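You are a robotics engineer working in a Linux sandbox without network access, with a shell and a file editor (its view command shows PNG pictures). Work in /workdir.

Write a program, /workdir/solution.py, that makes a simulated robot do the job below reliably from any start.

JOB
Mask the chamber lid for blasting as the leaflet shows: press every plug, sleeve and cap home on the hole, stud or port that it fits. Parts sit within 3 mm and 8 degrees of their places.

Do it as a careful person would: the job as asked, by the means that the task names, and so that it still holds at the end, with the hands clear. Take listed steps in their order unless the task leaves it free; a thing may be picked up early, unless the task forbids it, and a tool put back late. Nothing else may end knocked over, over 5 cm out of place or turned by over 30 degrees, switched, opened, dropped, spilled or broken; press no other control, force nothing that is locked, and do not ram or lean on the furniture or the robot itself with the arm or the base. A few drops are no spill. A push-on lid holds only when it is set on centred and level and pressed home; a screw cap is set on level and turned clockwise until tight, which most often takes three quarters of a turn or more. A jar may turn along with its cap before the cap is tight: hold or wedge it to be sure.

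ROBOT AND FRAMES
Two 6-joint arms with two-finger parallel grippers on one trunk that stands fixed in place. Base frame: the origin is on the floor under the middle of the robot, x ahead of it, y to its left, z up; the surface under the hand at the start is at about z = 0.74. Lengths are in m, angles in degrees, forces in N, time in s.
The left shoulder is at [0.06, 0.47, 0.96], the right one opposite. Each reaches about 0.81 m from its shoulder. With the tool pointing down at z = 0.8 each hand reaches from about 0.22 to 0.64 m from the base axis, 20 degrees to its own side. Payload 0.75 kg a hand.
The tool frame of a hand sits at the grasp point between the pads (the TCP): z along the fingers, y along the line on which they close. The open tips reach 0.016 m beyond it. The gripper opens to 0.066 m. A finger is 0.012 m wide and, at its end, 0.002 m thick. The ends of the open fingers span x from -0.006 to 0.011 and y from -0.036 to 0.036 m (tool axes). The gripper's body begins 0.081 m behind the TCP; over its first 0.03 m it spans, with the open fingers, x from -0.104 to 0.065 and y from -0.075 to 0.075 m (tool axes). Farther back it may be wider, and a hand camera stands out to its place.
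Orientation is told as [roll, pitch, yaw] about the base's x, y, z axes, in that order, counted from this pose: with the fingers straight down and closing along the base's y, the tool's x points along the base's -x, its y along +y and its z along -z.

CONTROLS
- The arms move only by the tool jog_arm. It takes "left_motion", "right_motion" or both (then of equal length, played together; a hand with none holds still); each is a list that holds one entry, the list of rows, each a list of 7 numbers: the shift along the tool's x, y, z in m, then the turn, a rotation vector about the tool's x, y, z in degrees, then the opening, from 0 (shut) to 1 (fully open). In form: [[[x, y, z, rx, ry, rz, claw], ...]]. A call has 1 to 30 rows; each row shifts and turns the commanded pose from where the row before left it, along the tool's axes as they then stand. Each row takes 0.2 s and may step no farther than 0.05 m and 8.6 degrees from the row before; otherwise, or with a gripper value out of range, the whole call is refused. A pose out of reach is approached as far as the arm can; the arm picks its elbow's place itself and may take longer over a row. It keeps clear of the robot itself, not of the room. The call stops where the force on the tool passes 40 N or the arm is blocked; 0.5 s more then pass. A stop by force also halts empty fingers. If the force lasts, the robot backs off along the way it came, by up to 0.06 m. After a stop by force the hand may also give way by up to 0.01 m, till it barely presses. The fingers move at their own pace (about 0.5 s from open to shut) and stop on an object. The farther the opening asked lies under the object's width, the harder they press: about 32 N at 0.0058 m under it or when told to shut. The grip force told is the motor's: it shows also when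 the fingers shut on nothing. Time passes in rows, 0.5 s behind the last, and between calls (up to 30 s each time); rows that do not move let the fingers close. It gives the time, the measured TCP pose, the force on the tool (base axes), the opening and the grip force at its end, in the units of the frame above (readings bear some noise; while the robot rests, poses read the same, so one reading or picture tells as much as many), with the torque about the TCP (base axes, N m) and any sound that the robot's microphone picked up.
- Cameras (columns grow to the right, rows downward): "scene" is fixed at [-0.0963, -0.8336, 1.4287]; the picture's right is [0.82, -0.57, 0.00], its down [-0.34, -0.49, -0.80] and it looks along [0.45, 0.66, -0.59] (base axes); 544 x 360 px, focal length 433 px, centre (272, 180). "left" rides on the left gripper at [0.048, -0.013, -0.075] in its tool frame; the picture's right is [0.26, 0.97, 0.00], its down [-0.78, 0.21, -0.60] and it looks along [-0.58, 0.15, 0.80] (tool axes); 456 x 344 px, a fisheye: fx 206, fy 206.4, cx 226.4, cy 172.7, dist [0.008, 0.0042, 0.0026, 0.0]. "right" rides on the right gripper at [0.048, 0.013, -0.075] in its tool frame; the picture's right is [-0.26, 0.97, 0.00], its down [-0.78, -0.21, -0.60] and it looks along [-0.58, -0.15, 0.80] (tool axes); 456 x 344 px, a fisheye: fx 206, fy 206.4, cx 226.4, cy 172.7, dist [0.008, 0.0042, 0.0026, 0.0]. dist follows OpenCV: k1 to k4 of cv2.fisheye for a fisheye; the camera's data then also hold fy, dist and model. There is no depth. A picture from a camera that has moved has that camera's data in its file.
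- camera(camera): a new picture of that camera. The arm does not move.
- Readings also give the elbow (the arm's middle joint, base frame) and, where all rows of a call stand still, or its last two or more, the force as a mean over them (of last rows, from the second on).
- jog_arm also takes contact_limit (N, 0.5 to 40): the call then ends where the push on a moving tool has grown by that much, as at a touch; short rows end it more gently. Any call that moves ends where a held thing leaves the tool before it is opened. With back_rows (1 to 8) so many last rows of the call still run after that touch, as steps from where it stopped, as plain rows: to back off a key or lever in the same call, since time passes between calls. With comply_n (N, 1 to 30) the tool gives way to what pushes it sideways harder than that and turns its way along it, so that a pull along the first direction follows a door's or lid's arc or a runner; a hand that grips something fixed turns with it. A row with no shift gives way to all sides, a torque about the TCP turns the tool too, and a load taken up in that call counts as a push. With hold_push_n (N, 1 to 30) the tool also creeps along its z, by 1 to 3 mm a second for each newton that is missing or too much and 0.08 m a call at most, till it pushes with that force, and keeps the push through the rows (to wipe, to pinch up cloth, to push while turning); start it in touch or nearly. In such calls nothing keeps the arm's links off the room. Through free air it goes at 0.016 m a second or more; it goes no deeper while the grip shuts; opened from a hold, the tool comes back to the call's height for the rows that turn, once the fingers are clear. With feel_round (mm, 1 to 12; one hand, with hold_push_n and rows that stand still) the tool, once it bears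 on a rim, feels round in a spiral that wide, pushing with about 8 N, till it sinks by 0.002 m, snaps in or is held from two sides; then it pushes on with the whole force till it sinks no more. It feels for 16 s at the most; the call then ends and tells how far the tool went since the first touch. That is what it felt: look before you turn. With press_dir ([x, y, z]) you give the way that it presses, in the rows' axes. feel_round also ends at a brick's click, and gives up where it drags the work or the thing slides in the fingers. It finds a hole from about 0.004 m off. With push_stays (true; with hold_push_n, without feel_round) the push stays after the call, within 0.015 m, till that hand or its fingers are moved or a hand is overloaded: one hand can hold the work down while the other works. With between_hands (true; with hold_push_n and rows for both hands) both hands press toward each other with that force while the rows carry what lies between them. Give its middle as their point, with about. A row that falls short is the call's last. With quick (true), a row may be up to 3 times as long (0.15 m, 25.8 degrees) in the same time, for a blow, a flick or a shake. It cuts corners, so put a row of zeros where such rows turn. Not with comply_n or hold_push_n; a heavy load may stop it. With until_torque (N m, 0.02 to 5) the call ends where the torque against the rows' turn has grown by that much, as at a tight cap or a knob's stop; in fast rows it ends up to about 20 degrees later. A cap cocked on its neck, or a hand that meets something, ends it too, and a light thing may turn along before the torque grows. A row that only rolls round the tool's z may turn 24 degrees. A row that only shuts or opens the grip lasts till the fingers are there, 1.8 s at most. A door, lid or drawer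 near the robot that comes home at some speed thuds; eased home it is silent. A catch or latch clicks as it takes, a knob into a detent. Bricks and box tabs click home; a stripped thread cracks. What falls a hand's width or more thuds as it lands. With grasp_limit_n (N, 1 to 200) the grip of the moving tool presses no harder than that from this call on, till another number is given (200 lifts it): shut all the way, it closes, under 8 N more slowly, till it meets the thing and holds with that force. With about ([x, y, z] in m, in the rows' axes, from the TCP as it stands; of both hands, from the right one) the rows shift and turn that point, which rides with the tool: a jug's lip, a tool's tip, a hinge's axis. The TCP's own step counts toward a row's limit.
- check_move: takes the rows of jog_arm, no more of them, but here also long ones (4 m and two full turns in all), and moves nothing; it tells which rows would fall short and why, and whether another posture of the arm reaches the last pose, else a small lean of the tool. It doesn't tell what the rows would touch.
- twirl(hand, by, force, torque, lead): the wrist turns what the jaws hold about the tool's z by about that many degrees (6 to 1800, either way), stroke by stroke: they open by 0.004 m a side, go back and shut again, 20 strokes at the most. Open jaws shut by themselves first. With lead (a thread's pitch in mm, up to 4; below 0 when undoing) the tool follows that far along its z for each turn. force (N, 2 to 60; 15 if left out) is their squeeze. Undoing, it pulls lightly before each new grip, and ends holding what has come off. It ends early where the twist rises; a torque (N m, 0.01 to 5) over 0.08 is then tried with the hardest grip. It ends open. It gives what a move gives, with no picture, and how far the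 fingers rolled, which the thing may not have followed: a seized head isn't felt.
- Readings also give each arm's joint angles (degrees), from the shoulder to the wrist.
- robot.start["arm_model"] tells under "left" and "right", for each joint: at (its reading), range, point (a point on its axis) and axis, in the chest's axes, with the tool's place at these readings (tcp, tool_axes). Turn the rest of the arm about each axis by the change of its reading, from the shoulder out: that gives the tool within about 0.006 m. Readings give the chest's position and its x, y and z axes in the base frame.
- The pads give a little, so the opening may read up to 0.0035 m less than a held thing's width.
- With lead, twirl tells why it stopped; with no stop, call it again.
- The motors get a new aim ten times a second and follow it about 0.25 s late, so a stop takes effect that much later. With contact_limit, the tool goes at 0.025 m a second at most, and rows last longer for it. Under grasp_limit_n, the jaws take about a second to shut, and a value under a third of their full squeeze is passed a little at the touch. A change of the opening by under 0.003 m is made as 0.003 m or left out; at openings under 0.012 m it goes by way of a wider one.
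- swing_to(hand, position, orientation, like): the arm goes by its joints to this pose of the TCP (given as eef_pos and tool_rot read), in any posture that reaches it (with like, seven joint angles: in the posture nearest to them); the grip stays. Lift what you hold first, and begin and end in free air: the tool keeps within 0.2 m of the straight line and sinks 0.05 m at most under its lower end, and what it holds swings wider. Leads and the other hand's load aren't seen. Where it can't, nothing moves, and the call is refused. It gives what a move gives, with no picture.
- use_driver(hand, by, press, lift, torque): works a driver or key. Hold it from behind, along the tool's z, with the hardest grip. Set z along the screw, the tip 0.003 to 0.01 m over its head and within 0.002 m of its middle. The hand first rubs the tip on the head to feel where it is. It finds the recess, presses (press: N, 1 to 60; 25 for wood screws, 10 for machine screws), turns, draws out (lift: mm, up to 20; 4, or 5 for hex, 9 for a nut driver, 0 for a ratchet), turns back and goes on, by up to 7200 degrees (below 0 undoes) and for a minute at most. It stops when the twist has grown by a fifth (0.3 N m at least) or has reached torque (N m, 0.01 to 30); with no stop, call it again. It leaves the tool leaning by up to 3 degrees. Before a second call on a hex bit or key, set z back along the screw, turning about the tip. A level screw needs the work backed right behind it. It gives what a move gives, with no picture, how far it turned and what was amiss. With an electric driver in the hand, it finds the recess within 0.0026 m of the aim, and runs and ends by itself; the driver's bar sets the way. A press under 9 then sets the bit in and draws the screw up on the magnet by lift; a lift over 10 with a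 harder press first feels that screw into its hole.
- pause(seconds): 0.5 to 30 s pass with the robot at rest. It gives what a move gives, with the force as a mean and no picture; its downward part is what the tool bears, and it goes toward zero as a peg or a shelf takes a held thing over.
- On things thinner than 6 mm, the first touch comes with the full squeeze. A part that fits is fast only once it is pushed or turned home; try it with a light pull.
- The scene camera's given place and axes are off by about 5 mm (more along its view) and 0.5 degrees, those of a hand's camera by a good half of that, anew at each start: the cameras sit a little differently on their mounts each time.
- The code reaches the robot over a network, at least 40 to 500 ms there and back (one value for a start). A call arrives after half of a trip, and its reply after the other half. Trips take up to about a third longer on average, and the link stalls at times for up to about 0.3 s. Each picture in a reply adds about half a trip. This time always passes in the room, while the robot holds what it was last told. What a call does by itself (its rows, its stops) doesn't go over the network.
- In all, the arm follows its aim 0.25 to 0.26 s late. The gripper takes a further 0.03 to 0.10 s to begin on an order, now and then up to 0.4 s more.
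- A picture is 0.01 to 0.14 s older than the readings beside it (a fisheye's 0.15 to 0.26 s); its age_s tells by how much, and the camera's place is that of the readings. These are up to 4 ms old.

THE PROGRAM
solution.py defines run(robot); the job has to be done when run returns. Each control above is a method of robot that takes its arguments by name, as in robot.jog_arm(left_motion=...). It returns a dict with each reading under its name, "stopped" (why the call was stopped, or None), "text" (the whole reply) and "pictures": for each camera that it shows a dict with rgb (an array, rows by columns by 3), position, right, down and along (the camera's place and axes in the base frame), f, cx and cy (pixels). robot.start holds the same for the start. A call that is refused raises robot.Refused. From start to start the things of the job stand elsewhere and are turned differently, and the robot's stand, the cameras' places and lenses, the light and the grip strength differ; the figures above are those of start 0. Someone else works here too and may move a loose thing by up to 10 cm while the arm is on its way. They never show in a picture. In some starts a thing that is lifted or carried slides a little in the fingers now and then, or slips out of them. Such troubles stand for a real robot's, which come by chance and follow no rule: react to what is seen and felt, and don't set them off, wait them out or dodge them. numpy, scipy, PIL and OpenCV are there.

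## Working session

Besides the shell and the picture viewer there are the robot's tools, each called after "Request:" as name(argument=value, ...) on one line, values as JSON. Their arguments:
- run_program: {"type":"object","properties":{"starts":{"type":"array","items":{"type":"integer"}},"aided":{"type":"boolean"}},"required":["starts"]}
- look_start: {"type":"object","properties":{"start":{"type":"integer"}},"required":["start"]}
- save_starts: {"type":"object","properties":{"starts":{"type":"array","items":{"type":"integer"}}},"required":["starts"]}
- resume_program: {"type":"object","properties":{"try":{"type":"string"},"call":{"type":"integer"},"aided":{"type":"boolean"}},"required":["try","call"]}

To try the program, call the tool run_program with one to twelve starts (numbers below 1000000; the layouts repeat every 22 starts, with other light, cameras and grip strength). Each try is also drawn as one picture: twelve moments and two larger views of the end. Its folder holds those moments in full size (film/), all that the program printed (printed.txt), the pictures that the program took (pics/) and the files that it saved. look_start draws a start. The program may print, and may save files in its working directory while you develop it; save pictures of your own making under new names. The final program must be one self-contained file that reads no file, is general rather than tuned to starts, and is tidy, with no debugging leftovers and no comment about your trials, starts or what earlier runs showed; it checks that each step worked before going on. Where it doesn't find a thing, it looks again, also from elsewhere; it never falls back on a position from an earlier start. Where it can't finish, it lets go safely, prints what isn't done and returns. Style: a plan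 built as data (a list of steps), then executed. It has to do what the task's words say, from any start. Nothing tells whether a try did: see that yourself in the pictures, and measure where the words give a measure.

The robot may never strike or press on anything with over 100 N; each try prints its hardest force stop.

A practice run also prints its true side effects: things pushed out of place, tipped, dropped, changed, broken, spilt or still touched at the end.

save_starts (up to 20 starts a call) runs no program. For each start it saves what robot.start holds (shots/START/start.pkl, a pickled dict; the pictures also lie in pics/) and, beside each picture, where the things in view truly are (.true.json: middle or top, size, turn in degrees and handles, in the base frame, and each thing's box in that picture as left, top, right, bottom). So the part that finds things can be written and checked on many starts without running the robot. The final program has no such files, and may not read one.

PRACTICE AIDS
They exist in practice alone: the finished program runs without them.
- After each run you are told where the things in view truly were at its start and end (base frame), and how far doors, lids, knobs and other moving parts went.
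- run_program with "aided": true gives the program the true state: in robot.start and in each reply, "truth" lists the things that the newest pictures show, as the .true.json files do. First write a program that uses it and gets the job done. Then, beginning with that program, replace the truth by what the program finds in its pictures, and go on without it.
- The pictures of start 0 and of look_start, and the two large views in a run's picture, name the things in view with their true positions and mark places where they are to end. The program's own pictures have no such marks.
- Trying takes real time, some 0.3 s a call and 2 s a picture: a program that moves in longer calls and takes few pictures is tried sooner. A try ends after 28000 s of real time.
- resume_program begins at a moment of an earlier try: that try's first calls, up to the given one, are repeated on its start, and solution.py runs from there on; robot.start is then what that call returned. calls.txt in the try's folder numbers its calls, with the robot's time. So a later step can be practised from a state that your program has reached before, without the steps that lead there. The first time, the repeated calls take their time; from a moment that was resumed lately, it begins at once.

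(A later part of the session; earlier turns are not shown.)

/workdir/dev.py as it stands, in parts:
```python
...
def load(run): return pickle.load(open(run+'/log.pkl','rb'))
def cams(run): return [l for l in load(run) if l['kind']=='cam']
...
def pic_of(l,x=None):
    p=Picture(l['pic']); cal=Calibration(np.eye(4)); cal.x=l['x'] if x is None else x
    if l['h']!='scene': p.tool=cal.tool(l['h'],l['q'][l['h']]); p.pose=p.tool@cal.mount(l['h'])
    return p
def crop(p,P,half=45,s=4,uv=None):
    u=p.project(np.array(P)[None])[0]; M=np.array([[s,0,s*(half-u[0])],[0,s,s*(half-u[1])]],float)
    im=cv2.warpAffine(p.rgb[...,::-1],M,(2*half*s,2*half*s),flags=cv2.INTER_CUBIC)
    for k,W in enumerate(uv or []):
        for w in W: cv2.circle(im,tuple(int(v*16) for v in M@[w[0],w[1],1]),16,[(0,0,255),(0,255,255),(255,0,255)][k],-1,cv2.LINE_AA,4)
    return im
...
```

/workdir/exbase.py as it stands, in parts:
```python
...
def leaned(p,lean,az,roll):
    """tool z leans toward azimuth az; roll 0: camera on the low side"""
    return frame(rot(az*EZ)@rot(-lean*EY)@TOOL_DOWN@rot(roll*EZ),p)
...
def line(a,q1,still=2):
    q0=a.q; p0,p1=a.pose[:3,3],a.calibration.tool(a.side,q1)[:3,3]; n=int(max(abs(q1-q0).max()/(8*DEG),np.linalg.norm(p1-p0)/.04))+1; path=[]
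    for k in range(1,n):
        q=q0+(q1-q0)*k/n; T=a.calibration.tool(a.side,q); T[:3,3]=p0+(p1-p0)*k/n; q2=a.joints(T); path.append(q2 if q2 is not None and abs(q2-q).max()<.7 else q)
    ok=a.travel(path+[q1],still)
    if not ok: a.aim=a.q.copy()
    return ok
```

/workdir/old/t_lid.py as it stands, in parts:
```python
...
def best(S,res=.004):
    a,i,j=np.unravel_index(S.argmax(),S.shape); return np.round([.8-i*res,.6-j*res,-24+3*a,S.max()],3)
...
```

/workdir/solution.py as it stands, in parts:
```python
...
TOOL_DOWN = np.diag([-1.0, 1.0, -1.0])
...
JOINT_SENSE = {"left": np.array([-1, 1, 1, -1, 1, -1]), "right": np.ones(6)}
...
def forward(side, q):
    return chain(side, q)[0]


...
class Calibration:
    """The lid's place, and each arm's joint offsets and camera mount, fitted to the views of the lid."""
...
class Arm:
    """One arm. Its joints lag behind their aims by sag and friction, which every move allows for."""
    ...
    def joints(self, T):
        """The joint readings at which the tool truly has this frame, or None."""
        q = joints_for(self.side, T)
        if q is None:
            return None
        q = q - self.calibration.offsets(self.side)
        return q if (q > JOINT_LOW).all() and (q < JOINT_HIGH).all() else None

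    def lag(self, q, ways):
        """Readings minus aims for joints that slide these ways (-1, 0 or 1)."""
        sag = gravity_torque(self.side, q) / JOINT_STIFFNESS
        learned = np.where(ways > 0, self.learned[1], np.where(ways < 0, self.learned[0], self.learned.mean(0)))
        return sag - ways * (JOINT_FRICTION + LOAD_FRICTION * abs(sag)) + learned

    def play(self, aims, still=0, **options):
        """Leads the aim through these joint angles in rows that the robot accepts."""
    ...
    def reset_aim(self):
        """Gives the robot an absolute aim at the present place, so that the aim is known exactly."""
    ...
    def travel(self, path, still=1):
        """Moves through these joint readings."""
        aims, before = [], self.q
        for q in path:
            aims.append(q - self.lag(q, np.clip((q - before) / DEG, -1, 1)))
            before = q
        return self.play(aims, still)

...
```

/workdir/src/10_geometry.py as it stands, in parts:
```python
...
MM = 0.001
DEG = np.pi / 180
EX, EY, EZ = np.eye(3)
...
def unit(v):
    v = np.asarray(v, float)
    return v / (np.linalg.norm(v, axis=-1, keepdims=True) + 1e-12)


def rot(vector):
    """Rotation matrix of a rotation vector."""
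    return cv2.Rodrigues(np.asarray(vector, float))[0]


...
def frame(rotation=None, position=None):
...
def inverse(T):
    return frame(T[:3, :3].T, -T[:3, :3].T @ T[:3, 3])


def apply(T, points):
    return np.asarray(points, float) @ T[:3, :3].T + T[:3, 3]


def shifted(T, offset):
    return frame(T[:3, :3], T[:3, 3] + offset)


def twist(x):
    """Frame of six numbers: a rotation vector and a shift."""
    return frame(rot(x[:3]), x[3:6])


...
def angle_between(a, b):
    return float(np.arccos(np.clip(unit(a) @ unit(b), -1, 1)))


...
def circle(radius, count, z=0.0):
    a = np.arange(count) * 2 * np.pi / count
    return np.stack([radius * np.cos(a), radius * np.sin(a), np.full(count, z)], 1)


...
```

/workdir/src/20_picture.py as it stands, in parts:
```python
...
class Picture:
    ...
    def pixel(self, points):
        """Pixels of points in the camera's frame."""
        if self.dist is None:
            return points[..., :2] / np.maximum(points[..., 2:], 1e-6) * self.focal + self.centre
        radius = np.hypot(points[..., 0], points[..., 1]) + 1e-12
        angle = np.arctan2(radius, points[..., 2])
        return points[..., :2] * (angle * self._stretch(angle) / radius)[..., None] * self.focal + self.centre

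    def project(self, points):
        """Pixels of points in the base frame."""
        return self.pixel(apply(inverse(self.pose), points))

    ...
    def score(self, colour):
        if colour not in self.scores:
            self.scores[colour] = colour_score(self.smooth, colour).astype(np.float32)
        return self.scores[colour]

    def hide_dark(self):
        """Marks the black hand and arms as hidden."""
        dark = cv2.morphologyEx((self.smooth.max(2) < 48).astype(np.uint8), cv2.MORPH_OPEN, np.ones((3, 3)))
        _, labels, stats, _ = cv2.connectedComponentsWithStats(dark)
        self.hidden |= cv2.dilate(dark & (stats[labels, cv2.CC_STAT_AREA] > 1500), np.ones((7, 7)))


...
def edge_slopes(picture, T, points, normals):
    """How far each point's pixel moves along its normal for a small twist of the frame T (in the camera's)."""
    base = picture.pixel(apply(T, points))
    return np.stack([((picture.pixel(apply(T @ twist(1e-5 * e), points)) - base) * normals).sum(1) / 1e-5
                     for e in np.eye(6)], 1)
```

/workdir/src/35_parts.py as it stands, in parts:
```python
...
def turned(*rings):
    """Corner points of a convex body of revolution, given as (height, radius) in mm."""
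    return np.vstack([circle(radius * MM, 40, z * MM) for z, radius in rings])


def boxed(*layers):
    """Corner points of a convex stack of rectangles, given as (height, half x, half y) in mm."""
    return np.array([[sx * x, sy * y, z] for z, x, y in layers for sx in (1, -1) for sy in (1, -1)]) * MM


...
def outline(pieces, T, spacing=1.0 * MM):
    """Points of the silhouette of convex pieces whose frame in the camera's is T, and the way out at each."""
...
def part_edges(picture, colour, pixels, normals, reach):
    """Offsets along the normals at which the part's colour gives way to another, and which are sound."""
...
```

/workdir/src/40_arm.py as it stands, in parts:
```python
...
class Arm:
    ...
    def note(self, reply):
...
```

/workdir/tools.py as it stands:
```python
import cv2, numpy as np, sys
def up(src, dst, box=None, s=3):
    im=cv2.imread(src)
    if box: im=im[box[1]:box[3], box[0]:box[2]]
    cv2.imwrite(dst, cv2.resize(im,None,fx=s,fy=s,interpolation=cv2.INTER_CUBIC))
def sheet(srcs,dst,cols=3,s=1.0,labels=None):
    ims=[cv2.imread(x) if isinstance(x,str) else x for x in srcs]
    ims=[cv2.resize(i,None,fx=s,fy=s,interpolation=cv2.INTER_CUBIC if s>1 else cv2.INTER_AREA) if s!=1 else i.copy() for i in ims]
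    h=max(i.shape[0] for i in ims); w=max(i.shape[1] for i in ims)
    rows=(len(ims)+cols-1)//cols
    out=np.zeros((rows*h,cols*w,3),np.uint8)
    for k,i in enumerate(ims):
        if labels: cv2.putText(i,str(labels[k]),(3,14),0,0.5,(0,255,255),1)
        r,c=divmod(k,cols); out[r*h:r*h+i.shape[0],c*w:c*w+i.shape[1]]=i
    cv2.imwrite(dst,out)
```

View /workdir/tmp/a.png

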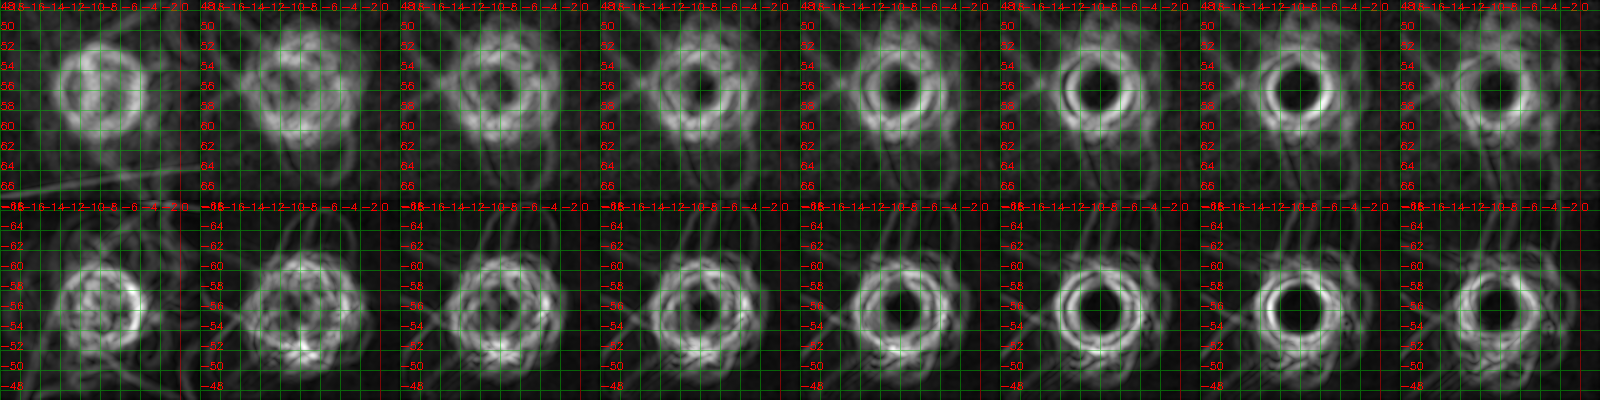

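View /workdir/tmp/b.png

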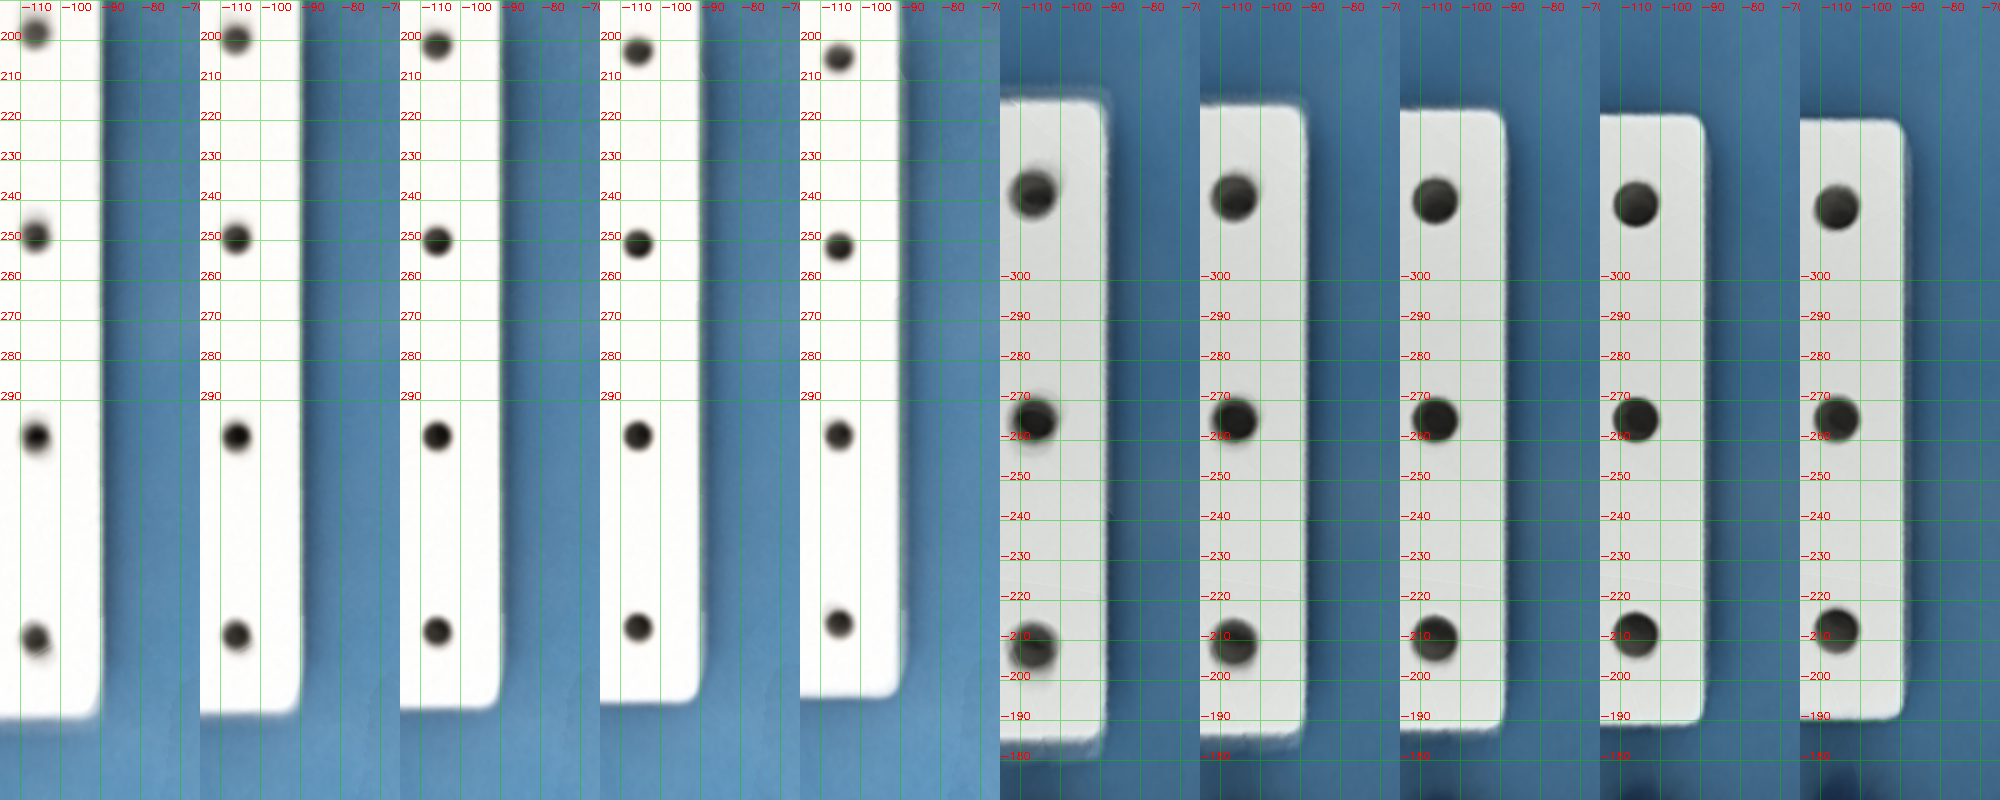

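```bash
cd /workdir
cat > t2.py <<'E'
import dev
from dev import *
from scipy.spatial import cKDTree
L=cams('runs/009_start14')
def plug(m): return [turned((-m[0],m[1]),(-m[2],m[3]),(0,m[3])),turned((0,m[4]),(m[5],m[4])),turned((m[5],m[6]),(m[7]-.7,m[6]),(m[7],m[6]-.7))]
S=dict(green=('green',(.272,.107,.747),plug,[11,2,6,3,7.5,2.8,6,19],95.5),blue=('blue',(.345,-.132,.749),plug,[11,3.7,6,5,9.5,2.8,8,19],95.5),
 sleeve=('white',(.274,.296,.747),lambda m:[turned((0,m[0]),(m[1]-.7,m[0]),(m[1],m[0]-.7))],[7,26],90),
 slot=('orange',(.27,-.325,.749),lambda m:[boxed((-m[0],m[1],m[2]),(-m[3],m[4],m[5]),(0,m[4],m[5])),boxed((0,m[6],m[7]),(m[8],m[6],m[7])),boxed((m[8],m[9],m[10]),(m[11],m[9],m[10]))],[9.2,4.5,16.5,6,5.5,18,10,22,2.5,5,13,16.7],106),
 )
def meas(p,pieces,W,col,reach):
    T=inverse(p.pose)@W; P,N=outline(pieces,T); uv=p.pixel(apply(T,P)); n=unit(p.pixel(apply(T,P+1e-4*N))-uv)
    o,ok=part_edges(p,col,uv,n,reach); return P,uv,n,o,ok
def overlap(p,pieces,W,col):
    m=np.zeros(p.hidden.shape,np.uint8)
    for pc in pieces: cv2.fillConvexPoly(m,cv2.convexHull((p.project(apply(W,pc))*16).astype(np.int32)),1,shift=4)
    return cv2.matchTemplate(np.pad(p.score(col)-.5,8),m.astype(np.float32),cv2.TM_CCORR).max()
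ims=[]
for name,(col,c,mk,m,tilt) in S.items():
    V=[pic_of(l,L[-1]['x']) for l in L if l['tag']==name]; m=np.array(m,float); best=None
    for p in V:
        if name=='sleeve': p.hide_dark()
    allp=np.vstack(mk(m)); mid=(allp.max(0)+allp.min(0))/2
    for yaw in range(0,360,10):
        R=rot(yaw*DEG*EZ)@rot(tilt*DEG*EY); W=frame(R,c-R@mid); sc=sum(overlap(p,mk(m),W,col) for p in V[:4])
        if best is None or sc>best[0]: best=(sc,W)
    W=best[1]; D=np.zeros((len(V),3))
    for reach in (8,6,4,3,2,2,2,2,2,2):
        H=np.zeros((6+len(m)+3*len(V),)*2); g=np.zeros(len(H)); R=[]
        for i,p in enumerate(V):
            Wi=shifted(W,D[i]); P,uv,n,o,ok=meas(p,mk(m),Wi,col,reach); T=inverse(p.pose)@Wi
            J=np.zeros((ok.sum(),len(H))); J[:,:6]=edge_slopes(p,T,P[ok],n[ok]); J[:,6+len(m)+3*i:][:,:3]=J[:,3:6]@W[:3,:3].T
            for k in range(len(m)):
                m2=m.copy(); m2[k]+=.2; P2,N2=outline(mk(m2),T,.0002); u2=p.pixel(apply(T,P2)); j=cKDTree(u2).query(uv[ok])[1]; J[:,6+k]=((u2[j]-uv[ok])*n[ok]).sum(1)/.2
            w=1/(1+(o[ok]/(reach/4))**2)/.3**2; H+=J.T@(J*w[:,None]); g+=J.T@(w*o[ok]); R.append(o[ok])
        pr=np.r_[[1/.3**2]*3,[1/.005**2]*3,[1/.3**2 if reach<5 else 1e4]*len(m),[1/.0003**2]*(3*len(V))]; g[6+len(m):]-=D.ravel()/.0003**2
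        x=np.linalg.solve(H+np.diag(pr),g); W=W@twist(x[:6]); m+=x[6:6+len(m)]; D+=x[6+len(m):].reshape(-1,3)
    low=apply(W,np.vstack(mk(m)))[:,2].min(); allp=np.vstack(mk(m)); mid=(allp.max(0)+allp.min(0))/2
    print(name,m.round(2),'tilt',round(angle_between(W[:3,2],EZ)/DEG,1),'low',round(low,4),'mid',apply(W,mid).round(4),'res',np.median(abs(np.concatenate(R))).round(2),'D',(D.std(0)/MM).round(2))
    for i in (1,3,len(V)-3,len(V)-2,len(V)-1):
        P,uv,n,o,ok=meas(V[i],mk(m),shifted(W,D[i]),col,2); ims.append(crop(V[i],c,42,3,[uv[::2]]))
sheet(ims,'tmp/a.png',5)
E
python t2.py
```

```text
green [10.88  1.75  6.02  2.99  7.37  2.95  6.06 18.8 ] tilt 95.5 low 0.74 mid [0.2756 0.1045 0.7474] res 0.14 D [0.19 0.15 0.17]
blue [11.    3.8   5.91  5.09  9.51  2.75  8.06 18.95] tilt 95.6 low 0.7403 mid [ 0.3474 -0.1333  0.7497] res 0.11 D [0.21 0.2  0.17]
sleeve [ 7.09 26.07] tilt 89.5 low 0.7402 mid [0.2789 0.2945 0.7474] res 0.12 D [0.21 0.17 0.37]
slot [ 9.18  5.05 16.95  7.96  5.02 18.05  9.53 21.73  2.73  5.29 12.86 16.74] tilt 105.8 low 0.7409 mid [ 0.2712 -0.3264  0.7498] res 0.13 D [0.27 0.2  0.21]
```

View /workdir/tmp/a.png

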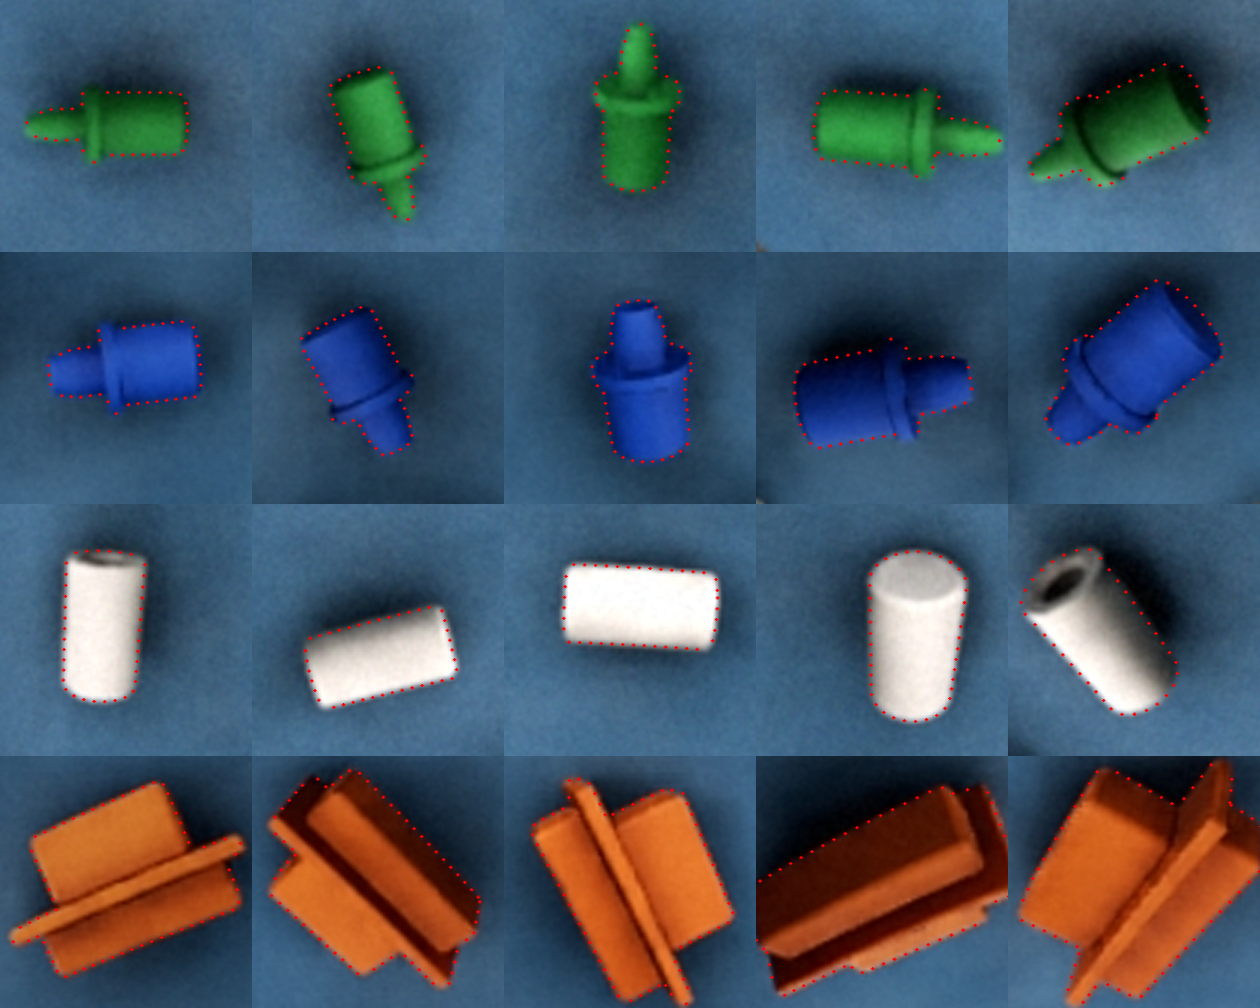

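```bash
cd /workdir
cat > ex5.py <<'E'
def main(rb):
    cal=Calibration(frame(None,[.45,0,.776])); A={h:Arm(rb,h,cal) for h in ('left','right')}; rb.arms=A
    for h in A: A[h].reset_aim(); A[h].travel([np.array([0,-20,110,0,90,0])*DEG])
    a=A['right']; rng=np.random.default_rng(0)
    for p,ln,az,rl in [((.40,-.05,.88),48,0,0),((.5,-.1,.90),10,40,70),((.35,-.3,.86),42,70,150)]:
        q=a.joints(leaned(np.array(p),ln*DEG,az*DEG,rl*DEG)); print('q',(q/DEG).round(0)); line(a,q)
        for name,back,rows,hold in [('b1 r1',1,1,1),('b1.5 r1',1.5,1,2),('b1 r3',1,3,1)]:
            ways=np.array([1,1,1,1,1,1.]); lag=a.lag(q,ways); E=[];P=[]
            for k in range(7):
                qt=q+rng.normal(size=6)*.15*DEG
                aim=qt-lag; pre=aim-ways*(back*DEG+2*abs(lag-a.lag(q,0*ways)))
                a.play([pre]*(1+hold)+[pre+(aim-pre)*(i+1)/rows for i in range(rows)],1)
                e=a.q-qt; E.append(a.q-aim); lag=lag+e*(1 if k==0 else .5); P.append(np.linalg.norm(forward('right',a.q)[:3,3]-forward('right',qt)[:3,3])/MM)
            E=np.array(E)/DEG; print(name,'mean',E.mean(0).round(2),'sd',E.std(0).round(3),'mm',np.round(P,1))
E
cat src/*.py exbase.py ex5.py > solution.py
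```

```text
(no output)
```

Request:
run_program(starts=[14])

```text
start 14: the program ran to its end; ended at 157 s after 70 calls; force stops 0; side effects: none; picture: runs/011_start14/film.png
truly, at the start (base frame, m): small masking plug middle [0.535, 0.287, 0.747], turned 132.0 degrees; small masking plug middle [0.496, 0.356, 0.747], turned 71.0 degrees; small masking plug middle [0.272, 0.107, 0.747], turned 155.0 degrees; small masking plug middle [0.417, 0.427, 0.747], turned 110.0 degrees; large masking plug middle [0.423, -0.268, 0.749], turned -120.0 degrees; large masking plug middle [0.506, -0.405, 0.749], turned -110.0 degrees; large masking plug middle [0.345, -0.132, 0.749], turned -119.0 degrees; stud sleeve middle [0.479, 0.206, 0.747], turned 103.0 degrees; stud sleeve middle [0.274, 0.296, 0.747], turned -97.0 degrees; slot plug middle [0.27, -0.325, 0.749], turned 63.0 degrees; wide port cap middle [0.319, 0.039, 0.747], turned -40.0 degrees; wide port cap middle [0.55, 0.025, 0.747], turned -131.0 degrees; narrow port cap middle [0.609, 0.121, 0.747], turned 65.0 degrees; narrow port cap middle [0.286, -0.077, 0.747], turned -52.0 degrees; leaflet middle [0.664, -0.251, 0.873], turned -88.0 degrees
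truly, at the end (base frame, m): small masking plug middle [0.535, 0.287, 0.747], turned 132.0 degrees; small masking plug middle [0.496, 0.356, 0.747], turned 71.0 degrees; small masking plug middle [0.272, 0.107, 0.747], turned 155.0 degrees; small masking plug middle [0.417, 0.427, 0.747], turned 110.0 degrees; large masking plug middle [0.423, -0.268, 0.749], turned -120.0 degrees; large masking plug middle [0.506, -0.405, 0.749], turned -110.0 degrees; large masking plug middle [0.345, -0.132, 0.749], turned -119.0 degrees; stud sleeve middle [0.479, 0.206, 0.747], turned 103.0 degrees; stud sleeve middle [0.274, 0.296, 0.747], turned -97.0 degrees; slot plug middle [0.27, -0.325, 0.749], turned 63.0 degrees; wide port cap middle [0.319, 0.039, 0.747], turned -40.0 degrees; wide port cap middle [0.55, 0.025, 0.747], turned -131.0 degrees; narrow port cap middle [0.609, 0.121, 0.747], turned 65.0 degrees; narrow port cap middle [0.286, -0.077, 0.747], turned -52.0 degrees; leaflet middle [0.664, -0.251, 0.873], turned -88.0 degrees; filament middle [0.39, 0.699, 0.756], turned -90.0 degrees
q [ 65.  33.  91. -60.  51. 104.]
b1 r1 mean [-0.12  0.5   0.12  0.02 -0.12 -0.02] sd [0.146 0.172 0.306 0.156 0.133 0.231] mm [3.9 4.  0.6 1.5 0.9 1.1 2. ]
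b1.5 r1 mean [-0.24  0.27  0.5  -0.01 -0.32  0.04] sd [0.074 0.123 0.307 0.21  0.173 0.253] mm [1.9 1.7 1.1 1.  2.5 0.8 1.1]
b1 r3 mean [-0.41  0.4   0.12  0.21 -0.31 -0.41] sd [0.085 0.095 0.158 0.078 0.094 0.175] mm [0.6 1.7 1.1 1.3 0.6 1.7 1.6]
q [40. 42. 57. -0. 71. 70.]
b1 r1 mean [-0.14  0.47  0.38 -0.03 -0.15 -0.26] sd [0.163 0.184 0.363 0.103 0.214 0.121] mm [2.9 1.6 3.7 2.9 1.5 2.3 1.8]
b1.5 r1 mean [-0.21  0.44  0.3   0.04  0.01 -0.51] sd [0.075 0.217 0.242 0.146 0.191 0.138] mm [2.4 1.3 2.2 1.4 0.6 2.2 1.5]
b1 r3 mean [-0.34  0.53  0.15  0.1   0.07 -0.52] sd [0.1   0.162 0.336 0.137 0.264 0.089] mm [0.9 1.6 1.2 1.6 1.3 1.6 2.5]
q [ 10.   4. 142.  76.  37.  25.]
b1 r1 mean [-0.21  0.11  0.06 -0.18 -0.22 -0.18] sd [0.099 0.172 0.095 0.33  0.135 0.305] mm [1.5 1.7 0.7 2.  0.9 2.2 1.3]
b1.5 r1 mean [-0.39 -0.16  0.16 -0.57 -0.14  0.1 ] sd [0.192 0.257 0.211 0.508 0.214 0.514] mm [3.1 2.2 1.1 2.  2.1 2.6 1. ]
b1 r3 mean [-0.37  0.08  0.02 -0.41 -0.06 -0.09] sd [0.12  0.118 0.144 0.3   0.156 0.357] mm [0.6 1.5 2.  2.  0.5 0.9 0.9]
```

```bash
cd /workdir; cat > ex5.py <<'E'
def main(rb):
    cal=Calibration(frame(None,[.45,0,.776])); A={h:Arm(rb,h,cal) for h in ('left','right')}; rb.arms=A
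    for h in A: A[h].reset_aim(); A[h].travel([np.array([0,-20,110,0,90,0])*DEG])
    a=A['right']; rng=np.random.default_rng(0)
    for p,ln,az,rl in [((.40,-.05,.88),48,0,0),((.5,-.1,.90),10,40,70)]:
        q=a.joints(leaned(np.array(p),ln*DEG,az*DEG,rl*DEG)); print('q',(q/DEG).round(0)); line(a,q)
        for name,back,rows,ease in [('b1 r6',1,6,0),('b1 r12',1,12,0),('b1 r22',1,22,0),('b1 r10e',1,10,1),('b3 r12e',3,12,1)]:
            ways=np.array([1,1,1,1,1,1.]); lag=a.lag(q,ways); E=[];P=[]
            for k in range(7):
                qt=q+rng.normal(size=6)*.15*DEG
                aim=qt-lag; pre=aim-ways*(back*DEG+2*abs(lag-a.lag(q,0*ways))); s=np.arange(1,rows+1)/rows
                if ease: s=1-(1-s)**2
                a.play([(pre+a.aim)/2]+[pre]*2+[pre+(aim-pre)*i for i in s],1)
                e=a.q-qt; E.append(a.q-aim); lag=lag+e*(1 if k==0 else .4); P.append(np.linalg.norm(forward('right',a.q)[:3,3]-forward('right',qt)[:3,3])/MM)
            E=np.array(E)/DEG; print(name,'mean',E.mean(0).round(2),'sd',E.std(0).round(3),'mm',np.round(P,1))
        rb.tag='creep'; q0=a.q.copy(); a0=a.aim.copy()
        for k in range(16):
            a.play([a.aim+.06*DEG],0); print(((a.aim-a0)/DEG)[0].round(2),((a.q-q0)/DEG).round(2))
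E
cat src/*.py exbase.py ex5.py > solution.py
```

```text
(no output)
```

Request:
run_program(starts=[14])

```text
start 14: the program ran to its end; ended at 361 s after 108 calls; force stops 0; side effects: none; picture: runs/012_start14/film.png
truly, at the start (base frame, m): small masking plug middle [0.535, 0.287, 0.747], turned 132.0 degrees; small masking plug middle [0.496, 0.356, 0.747], turned 71.0 degrees; small masking plug middle [0.272, 0.107, 0.747], turned 155.0 degrees; small masking plug middle [0.417, 0.427, 0.747], turned 110.0 degrees; large masking plug middle [0.423, -0.268, 0.749], turned -120.0 degrees; large masking plug middle [0.506, -0.405, 0.749], turned -110.0 degrees; large masking plug middle [0.345, -0.132, 0.749], turned -119.0 degrees; stud sleeve middle [0.479, 0.206, 0.747], turned 103.0 degrees; stud sleeve middle [0.274, 0.296, 0.747], turned -97.0 degrees; slot plug middle [0.27, -0.325, 0.749], turned 63.0 degrees; wide port cap middle [0.319, 0.039, 0.747], turned -40.0 degrees; wide port cap middle [0.55, 0.025, 0.747], turned -131.0 degrees; narrow port cap middle [0.609, 0.121, 0.747], turned 65.0 degrees; narrow port cap middle [0.286, -0.077, 0.747], turned -52.0 degrees; leaflet middle [0.664, -0.251, 0.873], turned -88.0 degrees
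truly, at the end (base frame, m): small masking plug middle [0.535, 0.287, 0.747], turned 132.0 degrees; small masking plug middle [0.496, 0.356, 0.747], turned 71.0 degrees; small masking plug middle [0.272, 0.107, 0.747], turned 155.0 degrees; small masking plug middle [0.417, 0.427, 0.747], turned 110.0 degrees; large masking plug middle [0.423, -0.268, 0.749], turned -120.0 degrees; large masking plug middle [0.506, -0.405, 0.749], turned -110.0 degrees; large masking plug middle [0.345, -0.132, 0.749], turned -119.0 degrees; stud sleeve middle [0.479, 0.206, 0.747], turned 103.0 degrees; stud sleeve middle [0.274, 0.296, 0.747], turned -97.0 degrees; slot plug middle [0.27, -0.325, 0.749], turned 63.0 degrees; wide port cap middle [0.319, 0.039, 0.747], turned -40.0 degrees; wide port cap middle [0.55, 0.025, 0.747], turned -131.0 degrees; narrow port cap middle [0.609, 0.121, 0.747], turned 65.0 degrees; narrow port cap middle [0.286, -0.077, 0.747], turned -52.0 degrees; leaflet middle [0.664, -0.251, 0.873], turned -88.0 degrees; filament middle [0.39, 0.699, 0.756], turned -90.0 degrees
-60.  51. 104.]
b1 r6 mean [-0.23  0.42  0.2   0.09 -0.12 -0.1 ] sd [0.043 0.071 0.133 0.125 0.076 0.19 ] mm [1.2 1.3 1.1 1.  0.5 0.4 0.7]
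b1 r12 mean [-0.22  0.21  0.32  0.36 -0.08 -0.21] sd [0.071 0.074 0.093 0.042 0.152 0.052] mm [1.3 1.  0.3 0.7 1.8 1.2 0.9]
b1 r22 mean [-0.12  0.23  0.23  0.51  0.04 -0.23] sd [0.082 0.118 0.143 0.117 0.134 0.194] mm [1.5 1.9 1.3 1.5 1.1 1.6 0.7]
b1 r10e mean [-0.08  0.24  0.    0.61  0.29 -0.61] sd [0.064 0.128 0.163 0.204 0.185 0.144] mm [2.6 1.1 0.9 1.5 2.6 0.6 1.5]
b3 r12e mean [-0.1   0.28 -0.05  0.57  0.26 -0.69] sd [0.039 0.082 0.165 0.169 0.098 0.177] mm [3.1 1.9 0.9 1.8 0.4 0.9 0.8]
0.06 [ 0.01 -0.01  0.39  0.02 -0.    0.22]
0.12 [ 0.1  -0.01  0.38  0.2   0.01  0.31]
0.18 [ 0.13 -0.04  0.56  0.28  0.01  0.31]
0.24 [0.27 0.06 0.55 0.47 0.18 0.32]
0.3 [0.33 0.13 0.59 0.8  0.37 0.32]
0.36 [0.36 0.14 0.58 0.71 0.4  0.43]
0.42 [0.38 0.12 0.82 0.6  0.3  0.62]
0.48 [0.45 0.11 0.87 0.71 0.3  0.71]
0.54 [0.45 0.11 1.07 0.7  0.18 0.71]
0.6 [0.63 0.29 1.18 0.69 0.43 0.91]
0.66 [0.78 0.4  1.22 0.7  0.7  0.91]
0.72 [0.84 0.65 1.17 0.7  0.7  1.12]
0.78 [0.83 0.66 1.19 1.12 0.73 0.64]
0.84 [0.83 0.7  1.21 1.1  0.7  0.63]
0.9 [0.83 0.69 1.22 1.2  0.7  0.81]
0.96 [0.85 0.7  1.3  1.18 0.71 1.19]
q [40. 42. 57. -0. 71. 70.]
b1 r6 mean [-0.08  0.4  -0.1  -0.08  0.57  0.05] sd [0.088 0.232 0.457 0.077 0.364 0.15 ] mm [3.7 1.1 2.2 1.  0.9 1.5 0.7]
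b1 r12 mean [-0.04  0.33  0.07 -0.08  0.63  0.11] sd [0.057 0.095 0.151 0.059 0.21  0.12 ] mm [3.6 0.9 2.  2.3 1.1 0.9 1.9]
b1 r22 mean [-0.1   0.33 -0.05 -0.08  0.69  0.09] sd [0.066 0.203 0.319 0.081 0.214 0.077] mm [2.6 1.5 1.2 3.1 1.8 0.6 1.1]
b1 r10e mean [-0.18  0.17  0.46 -0.05  0.64  0.01] sd [0.068 0.052 0.124 0.115 0.212 0.083] mm [3.3 0.8 2.4 0.6 0.9 3.5 1. ]
b3 r12e mean [-0.27  0.19  0.45 -0.15  0.57 -0.15] sd [0.077 0.099 0.126 0.085 0.148 0.17 ] mm [3.5 1.  1.  0.8 1.9 1.4 0.8]
0.06 [ 0.04 -0.01  0.2   0.02 -0.29  0.01]
0.12 [0.06 0.22 0.2  0.11 0.21 0.13]
0.18 [0.2  0.21 0.2  0.08 0.21 0.21]
0.24 [0.2  0.24 0.22 0.38 0.3  0.23]
0.3 [0.26 0.27 0.22 0.39 0.28 0.31]
0.36 [ 0.41  0.27  0.83  0.39 -0.11  0.43]
0.42 [0.43 0.27 0.85 0.6  0.12 0.43]
0.48 [ 0.46  0.24  1.03  0.62 -0.09  0.44]
0.54 [0.52 0.58 0.92 0.62 0.7  0.55]
0.6 [0.64 0.72 0.9  0.65 0.71 0.65]
0.66 [0.76 0.71 0.89 0.64 0.41 0.82]
0.72 [0.78 0.71 0.9  0.91 0.51 0.81]
0.78 [0.81 0.72 0.89 0.92 0.47 0.91]
0.84 [0.83 0.83 1.24 0.95 0.83 0.93]
0.9 [0.93 0.88 1.25 0.98 0.82 1.09]
0.96 [0.95 0.89 1.24 0.98 0.58 1.09]
```

```bash
cd /workdir
cat > ex5.py <<'E'
def main(rb):
    cal=Calibration(frame(None,[.45,0,.776])); A={h:Arm(rb,h,cal) for h in ('left','right')}; rb.arms=A
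    for h in A: A[h].reset_aim(); A[h].travel([np.array([0,-20,110,0,90,0])*DEG])
    a=A['right']
    q=a.joints(leaned(np.array((.5,-.1,.90)),10*DEG,40*DEG,70*DEG)); line(a,q)
    for j,step in ((0,.05),(1,.06),(2,.1),(3,.1),(4,.1)):
        rb.tag='j%d'%j
        for k in range(40):
            a.play([a.aim+step*DEG*np.eye(6)[j]*(1 if k<22 else -1)],0)
E
cat src/*.py exbase.py ex5.py > solution.py
```

```text
(no output)
```

Request:
run_program(starts=[14])

```text
start 14: the program ran to its end; ended at 260 s after 205 calls; force stops 0; side effects: none; picture: runs/013_start14/film.png
truly, at the start (base frame, m): small masking plug middle [0.535, 0.287, 0.747], turned 132.0 degrees; small masking plug middle [0.496, 0.356, 0.747], turned 71.0 degrees; small masking plug middle [0.272, 0.107, 0.747], turned 155.0 degrees; small masking plug middle [0.417, 0.427, 0.747], turned 110.0 degrees; large masking plug middle [0.423, -0.268, 0.749], turned -120.0 degrees; large masking plug middle [0.506, -0.405, 0.749], turned -110.0 degrees; large masking plug middle [0.345, -0.132, 0.749], turned -119.0 degrees; stud sleeve middle [0.479, 0.206, 0.747], turned 103.0 degrees; stud sleeve middle [0.274, 0.296, 0.747], turned -97.0 degrees; slot plug middle [0.27, -0.325, 0.749], turned 63.0 degrees; wide port cap middle [0.319, 0.039, 0.747], turned -40.0 degrees; wide port cap middle [0.55, 0.025, 0.747], turned -131.0 degrees; narrow port cap middle [0.609, 0.121, 0.747], turned 65.0 degrees; narrow port cap middle [0.286, -0.077, 0.747], turned -52.0 degrees; leaflet middle [0.664, -0.251, 0.873], turned -88.0 degrees
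truly, at the end (base frame, m): small masking plug middle [0.535, 0.287, 0.747], turned 132.0 degrees; small masking plug middle [0.496, 0.356, 0.747], turned 71.0 degrees; small masking plug middle [0.272, 0.107, 0.747], turned 155.0 degrees; small masking plug middle [0.417, 0.427, 0.747], turned 110.0 degrees; large masking plug middle [0.423, -0.268, 0.749], turned -120.0 degrees; large masking plug middle [0.506, -0.405, 0.749], turned -110.0 degrees; large masking plug middle [0.345, -0.132, 0.749], turned -119.0 degrees; stud sleeve middle [0.479, 0.206, 0.747], turned 103.0 degrees; stud sleeve middle [0.274, 0.296, 0.747], turned -97.0 degrees; slot plug middle [0.27, -0.325, 0.749], turned 63.0 degrees; wide port cap middle [0.319, 0.039, 0.747], turned -40.0 degrees; wide port cap middle [0.55, 0.025, 0.747], turned -131.0 degrees; narrow port cap middle [0.609, 0.121, 0.747], turned 65.0 degrees; narrow port cap middle [0.286, -0.077, 0.747], turned -52.0 degrees; leaflet middle [0.664, -0.251, 0.873], turned -88.0 degrees; filament middle [0.39, 0.699, 0.756], turned -90.0 degrees
```

```bash
cd /workdir; cat >> tools.py <<'E'
COL=[(0,0,255),(0,160,0),(255,0,0),(0,160,200),(200,0,200),(160,160,0),(0,0,0)]
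def plot(Y,w=600,h=300,title='',grid=None,X=None):
    Y=np.array(Y,float); Y=Y.reshape(len(Y),-1); im=np.full((h,w,3),255,np.uint8); lo,hi=np.nanmin(Y),np.nanmax(Y); pad=(hi-lo)*.05+1e-9; lo-=pad; hi+=pad
    grid=grid or 10**np.floor(np.log10((hi-lo)/1.5)); y=lambda v:int((hi-v)/(hi-lo)*h)
    for g in np.arange(np.ceil(lo/grid)*grid,hi,grid): cv2.line(im,(0,y(g)),(w,y(g)),(220,220,220)); cv2.putText(im,'%g'%round(g,4),(0,y(g)),0,.35,(0,0,0))
    X=np.arange(len(Y)) if X is None else np.array(X,float); x=(30+(X-X.min())/(np.ptp(X)+1e-9)*(w-40)).astype(int)
    for k in range(Y.shape[1]):
        P=np.array([[a,y(v)] for a,v in zip(x,Y[:,k])],np.int32); cv2.polylines(im,[P],False,COL[k%7],1,cv2.LINE_AA)
        for p in P: cv2.circle(im,tuple(map(int,p)),2,COL[k%7],-1)
    cv2.putText(im,title,(40,14),0,.5,(0,0,0)); return im
E
cat > t5.py <<'E'
from dev import *
L=load('runs/013_start14'); out=[]
class D: pass
for j in range(5):
    Q=[]
    for l in L:
        if l['tag']=='j%d'%j:
            a=D(); a.side='right'; Arm.note(a,l['r']); Q.append(np.r_[a.q,l['aim'][j]])
    Q=np.array(Q); out.append(plot((Q-Q[0])/DEG,title='joint %d'%j,grid=.2,h=380))
sheet(out,'tmp/a.png',3)
print(L[-1]['r']['text'])
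E
python t5.py
```

```text
clock: 260.1
left_eef_pos: [0.3119, 0.4687, 1.0613]
left_tool_rot: [0.1, 0.2, 0.1]
left_ft_force: [3.0, -0.5, 1.4]
left_moment: [-0.03, 0.04, 0.04]
left_opening: 0.0659
left_grasp_force: 0.1
left_joint angles: [0.4, -20.2, 0.0, 110.4, -0.1, 90.0, 0.4]
left_elbow: [0.0129, 0.4699, 1.262]
right_eef_pos: [0.4922, -0.095, 0.8895]
right_tool_rot: [7.9, -2.4, -29.8]
right_ft_force: [-2.0, -1.5, -1.1]
right_moment: [0.05, -0.01, -0.03]
right_opening: 0.0659
right_grasp_force: 0.0
right_joint angles: [40.8, 42.9, 0.0, 57.0, 0.5, 71.8, 70.3]
right_elbow: [0.2479, -0.3079, 1.1393]
right joints allow a turn about the tool's z of: [100.0, -240.0]
chest position: [-0.0, -0.0001, 0.9601]
chest axes: [[1.0, 0.0, 0.0], [0.0, 1.0, 0.0], [0.0, 0.0, 1.0]]
```

View /workdir/tmp/a.png

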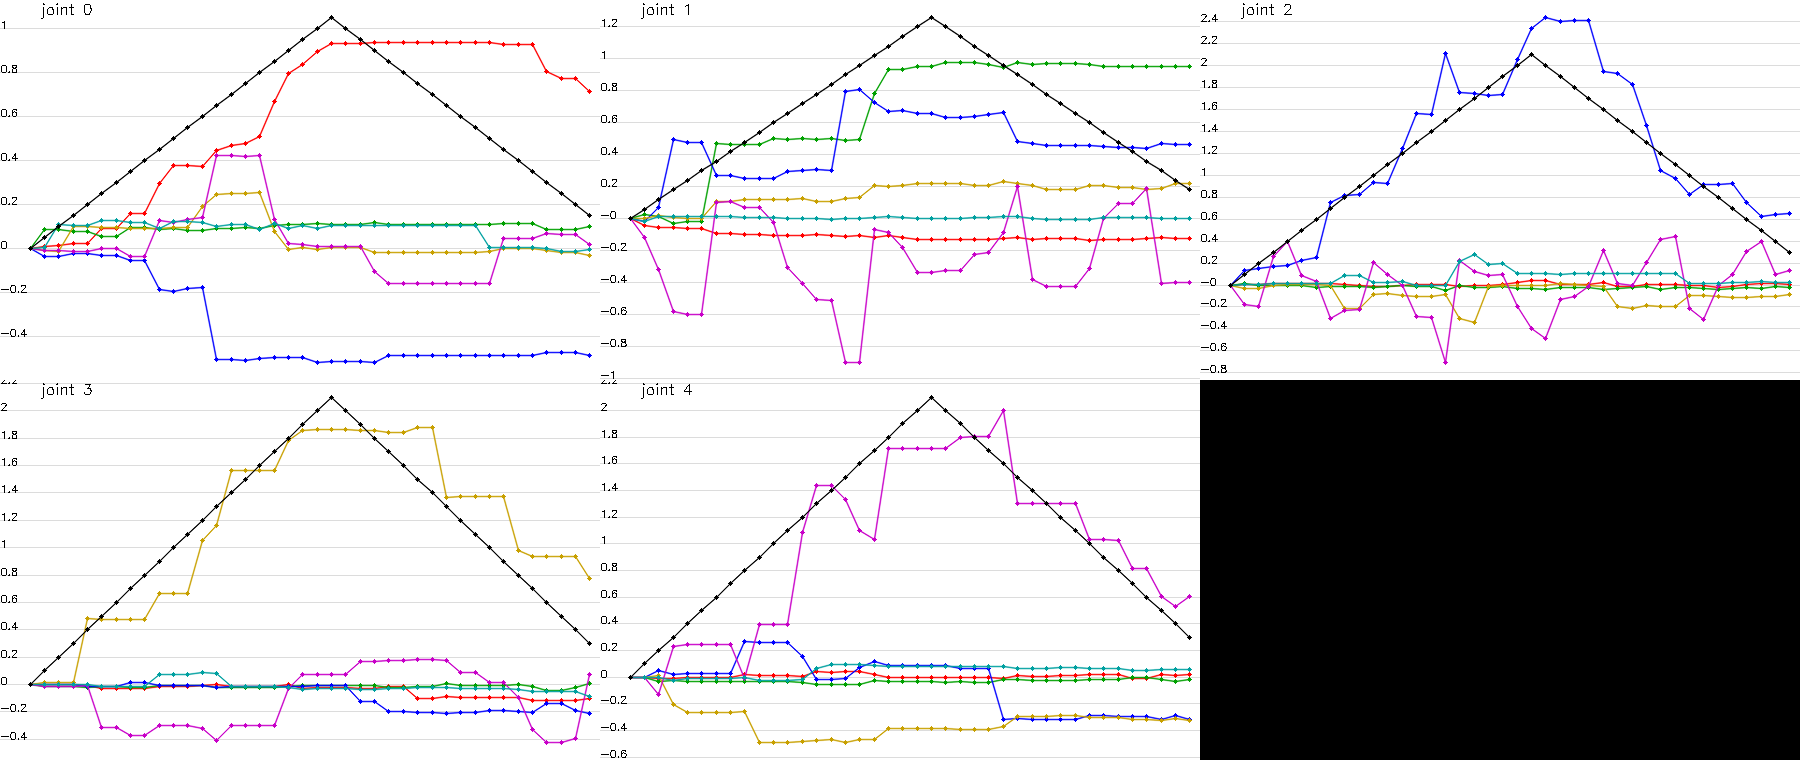

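```bash
cd /workdir
cat > ex5.py <<'E'
def swing(a,aim):
    T=forward(a.side,aim); like=np.insert(aim*JOINT_SENSE[a.side]/DEG,2,0.0)
    ang=Rotation.from_matrix(T[:3,:3]@TOOL_DOWN).as_euler("xyz",degrees=True); a.aim=aim
    a.note(a.robot.swing_to(hand=a.side,position=T[:3,3].tolist(),orientation=ang.tolist(),like=like.tolist()))
def main(rb):
    cal=Calibration(frame(None,[.45,0,.776])); A={h:Arm(rb,h,cal) for h in ('left','right')}; rb.arms=A
    for h in A: A[h].reset_aim(); A[h].travel([np.array([0,-20,110,0,90,0])*DEG])
    a=A['right']
    q=a.joints(leaned(np.array((.5,-.1,.90)),10*DEG,40*DEG,70*DEG)); line(a,q)
    for j,step in ((0,.05),(1,.06),(2,.1),(3,.1),(4,.1)):
        rb.tag='j%d'%j
        for k in range(40):
            swing(a,a.aim+step*DEG*np.eye(6)[j]*(1 if k<22 else -1))
E
cat src/*.py exbase.py ex5.py > solution.py; sed -i 's/013_start14/014_start14/' t5.py
```

```text
(no output)
```

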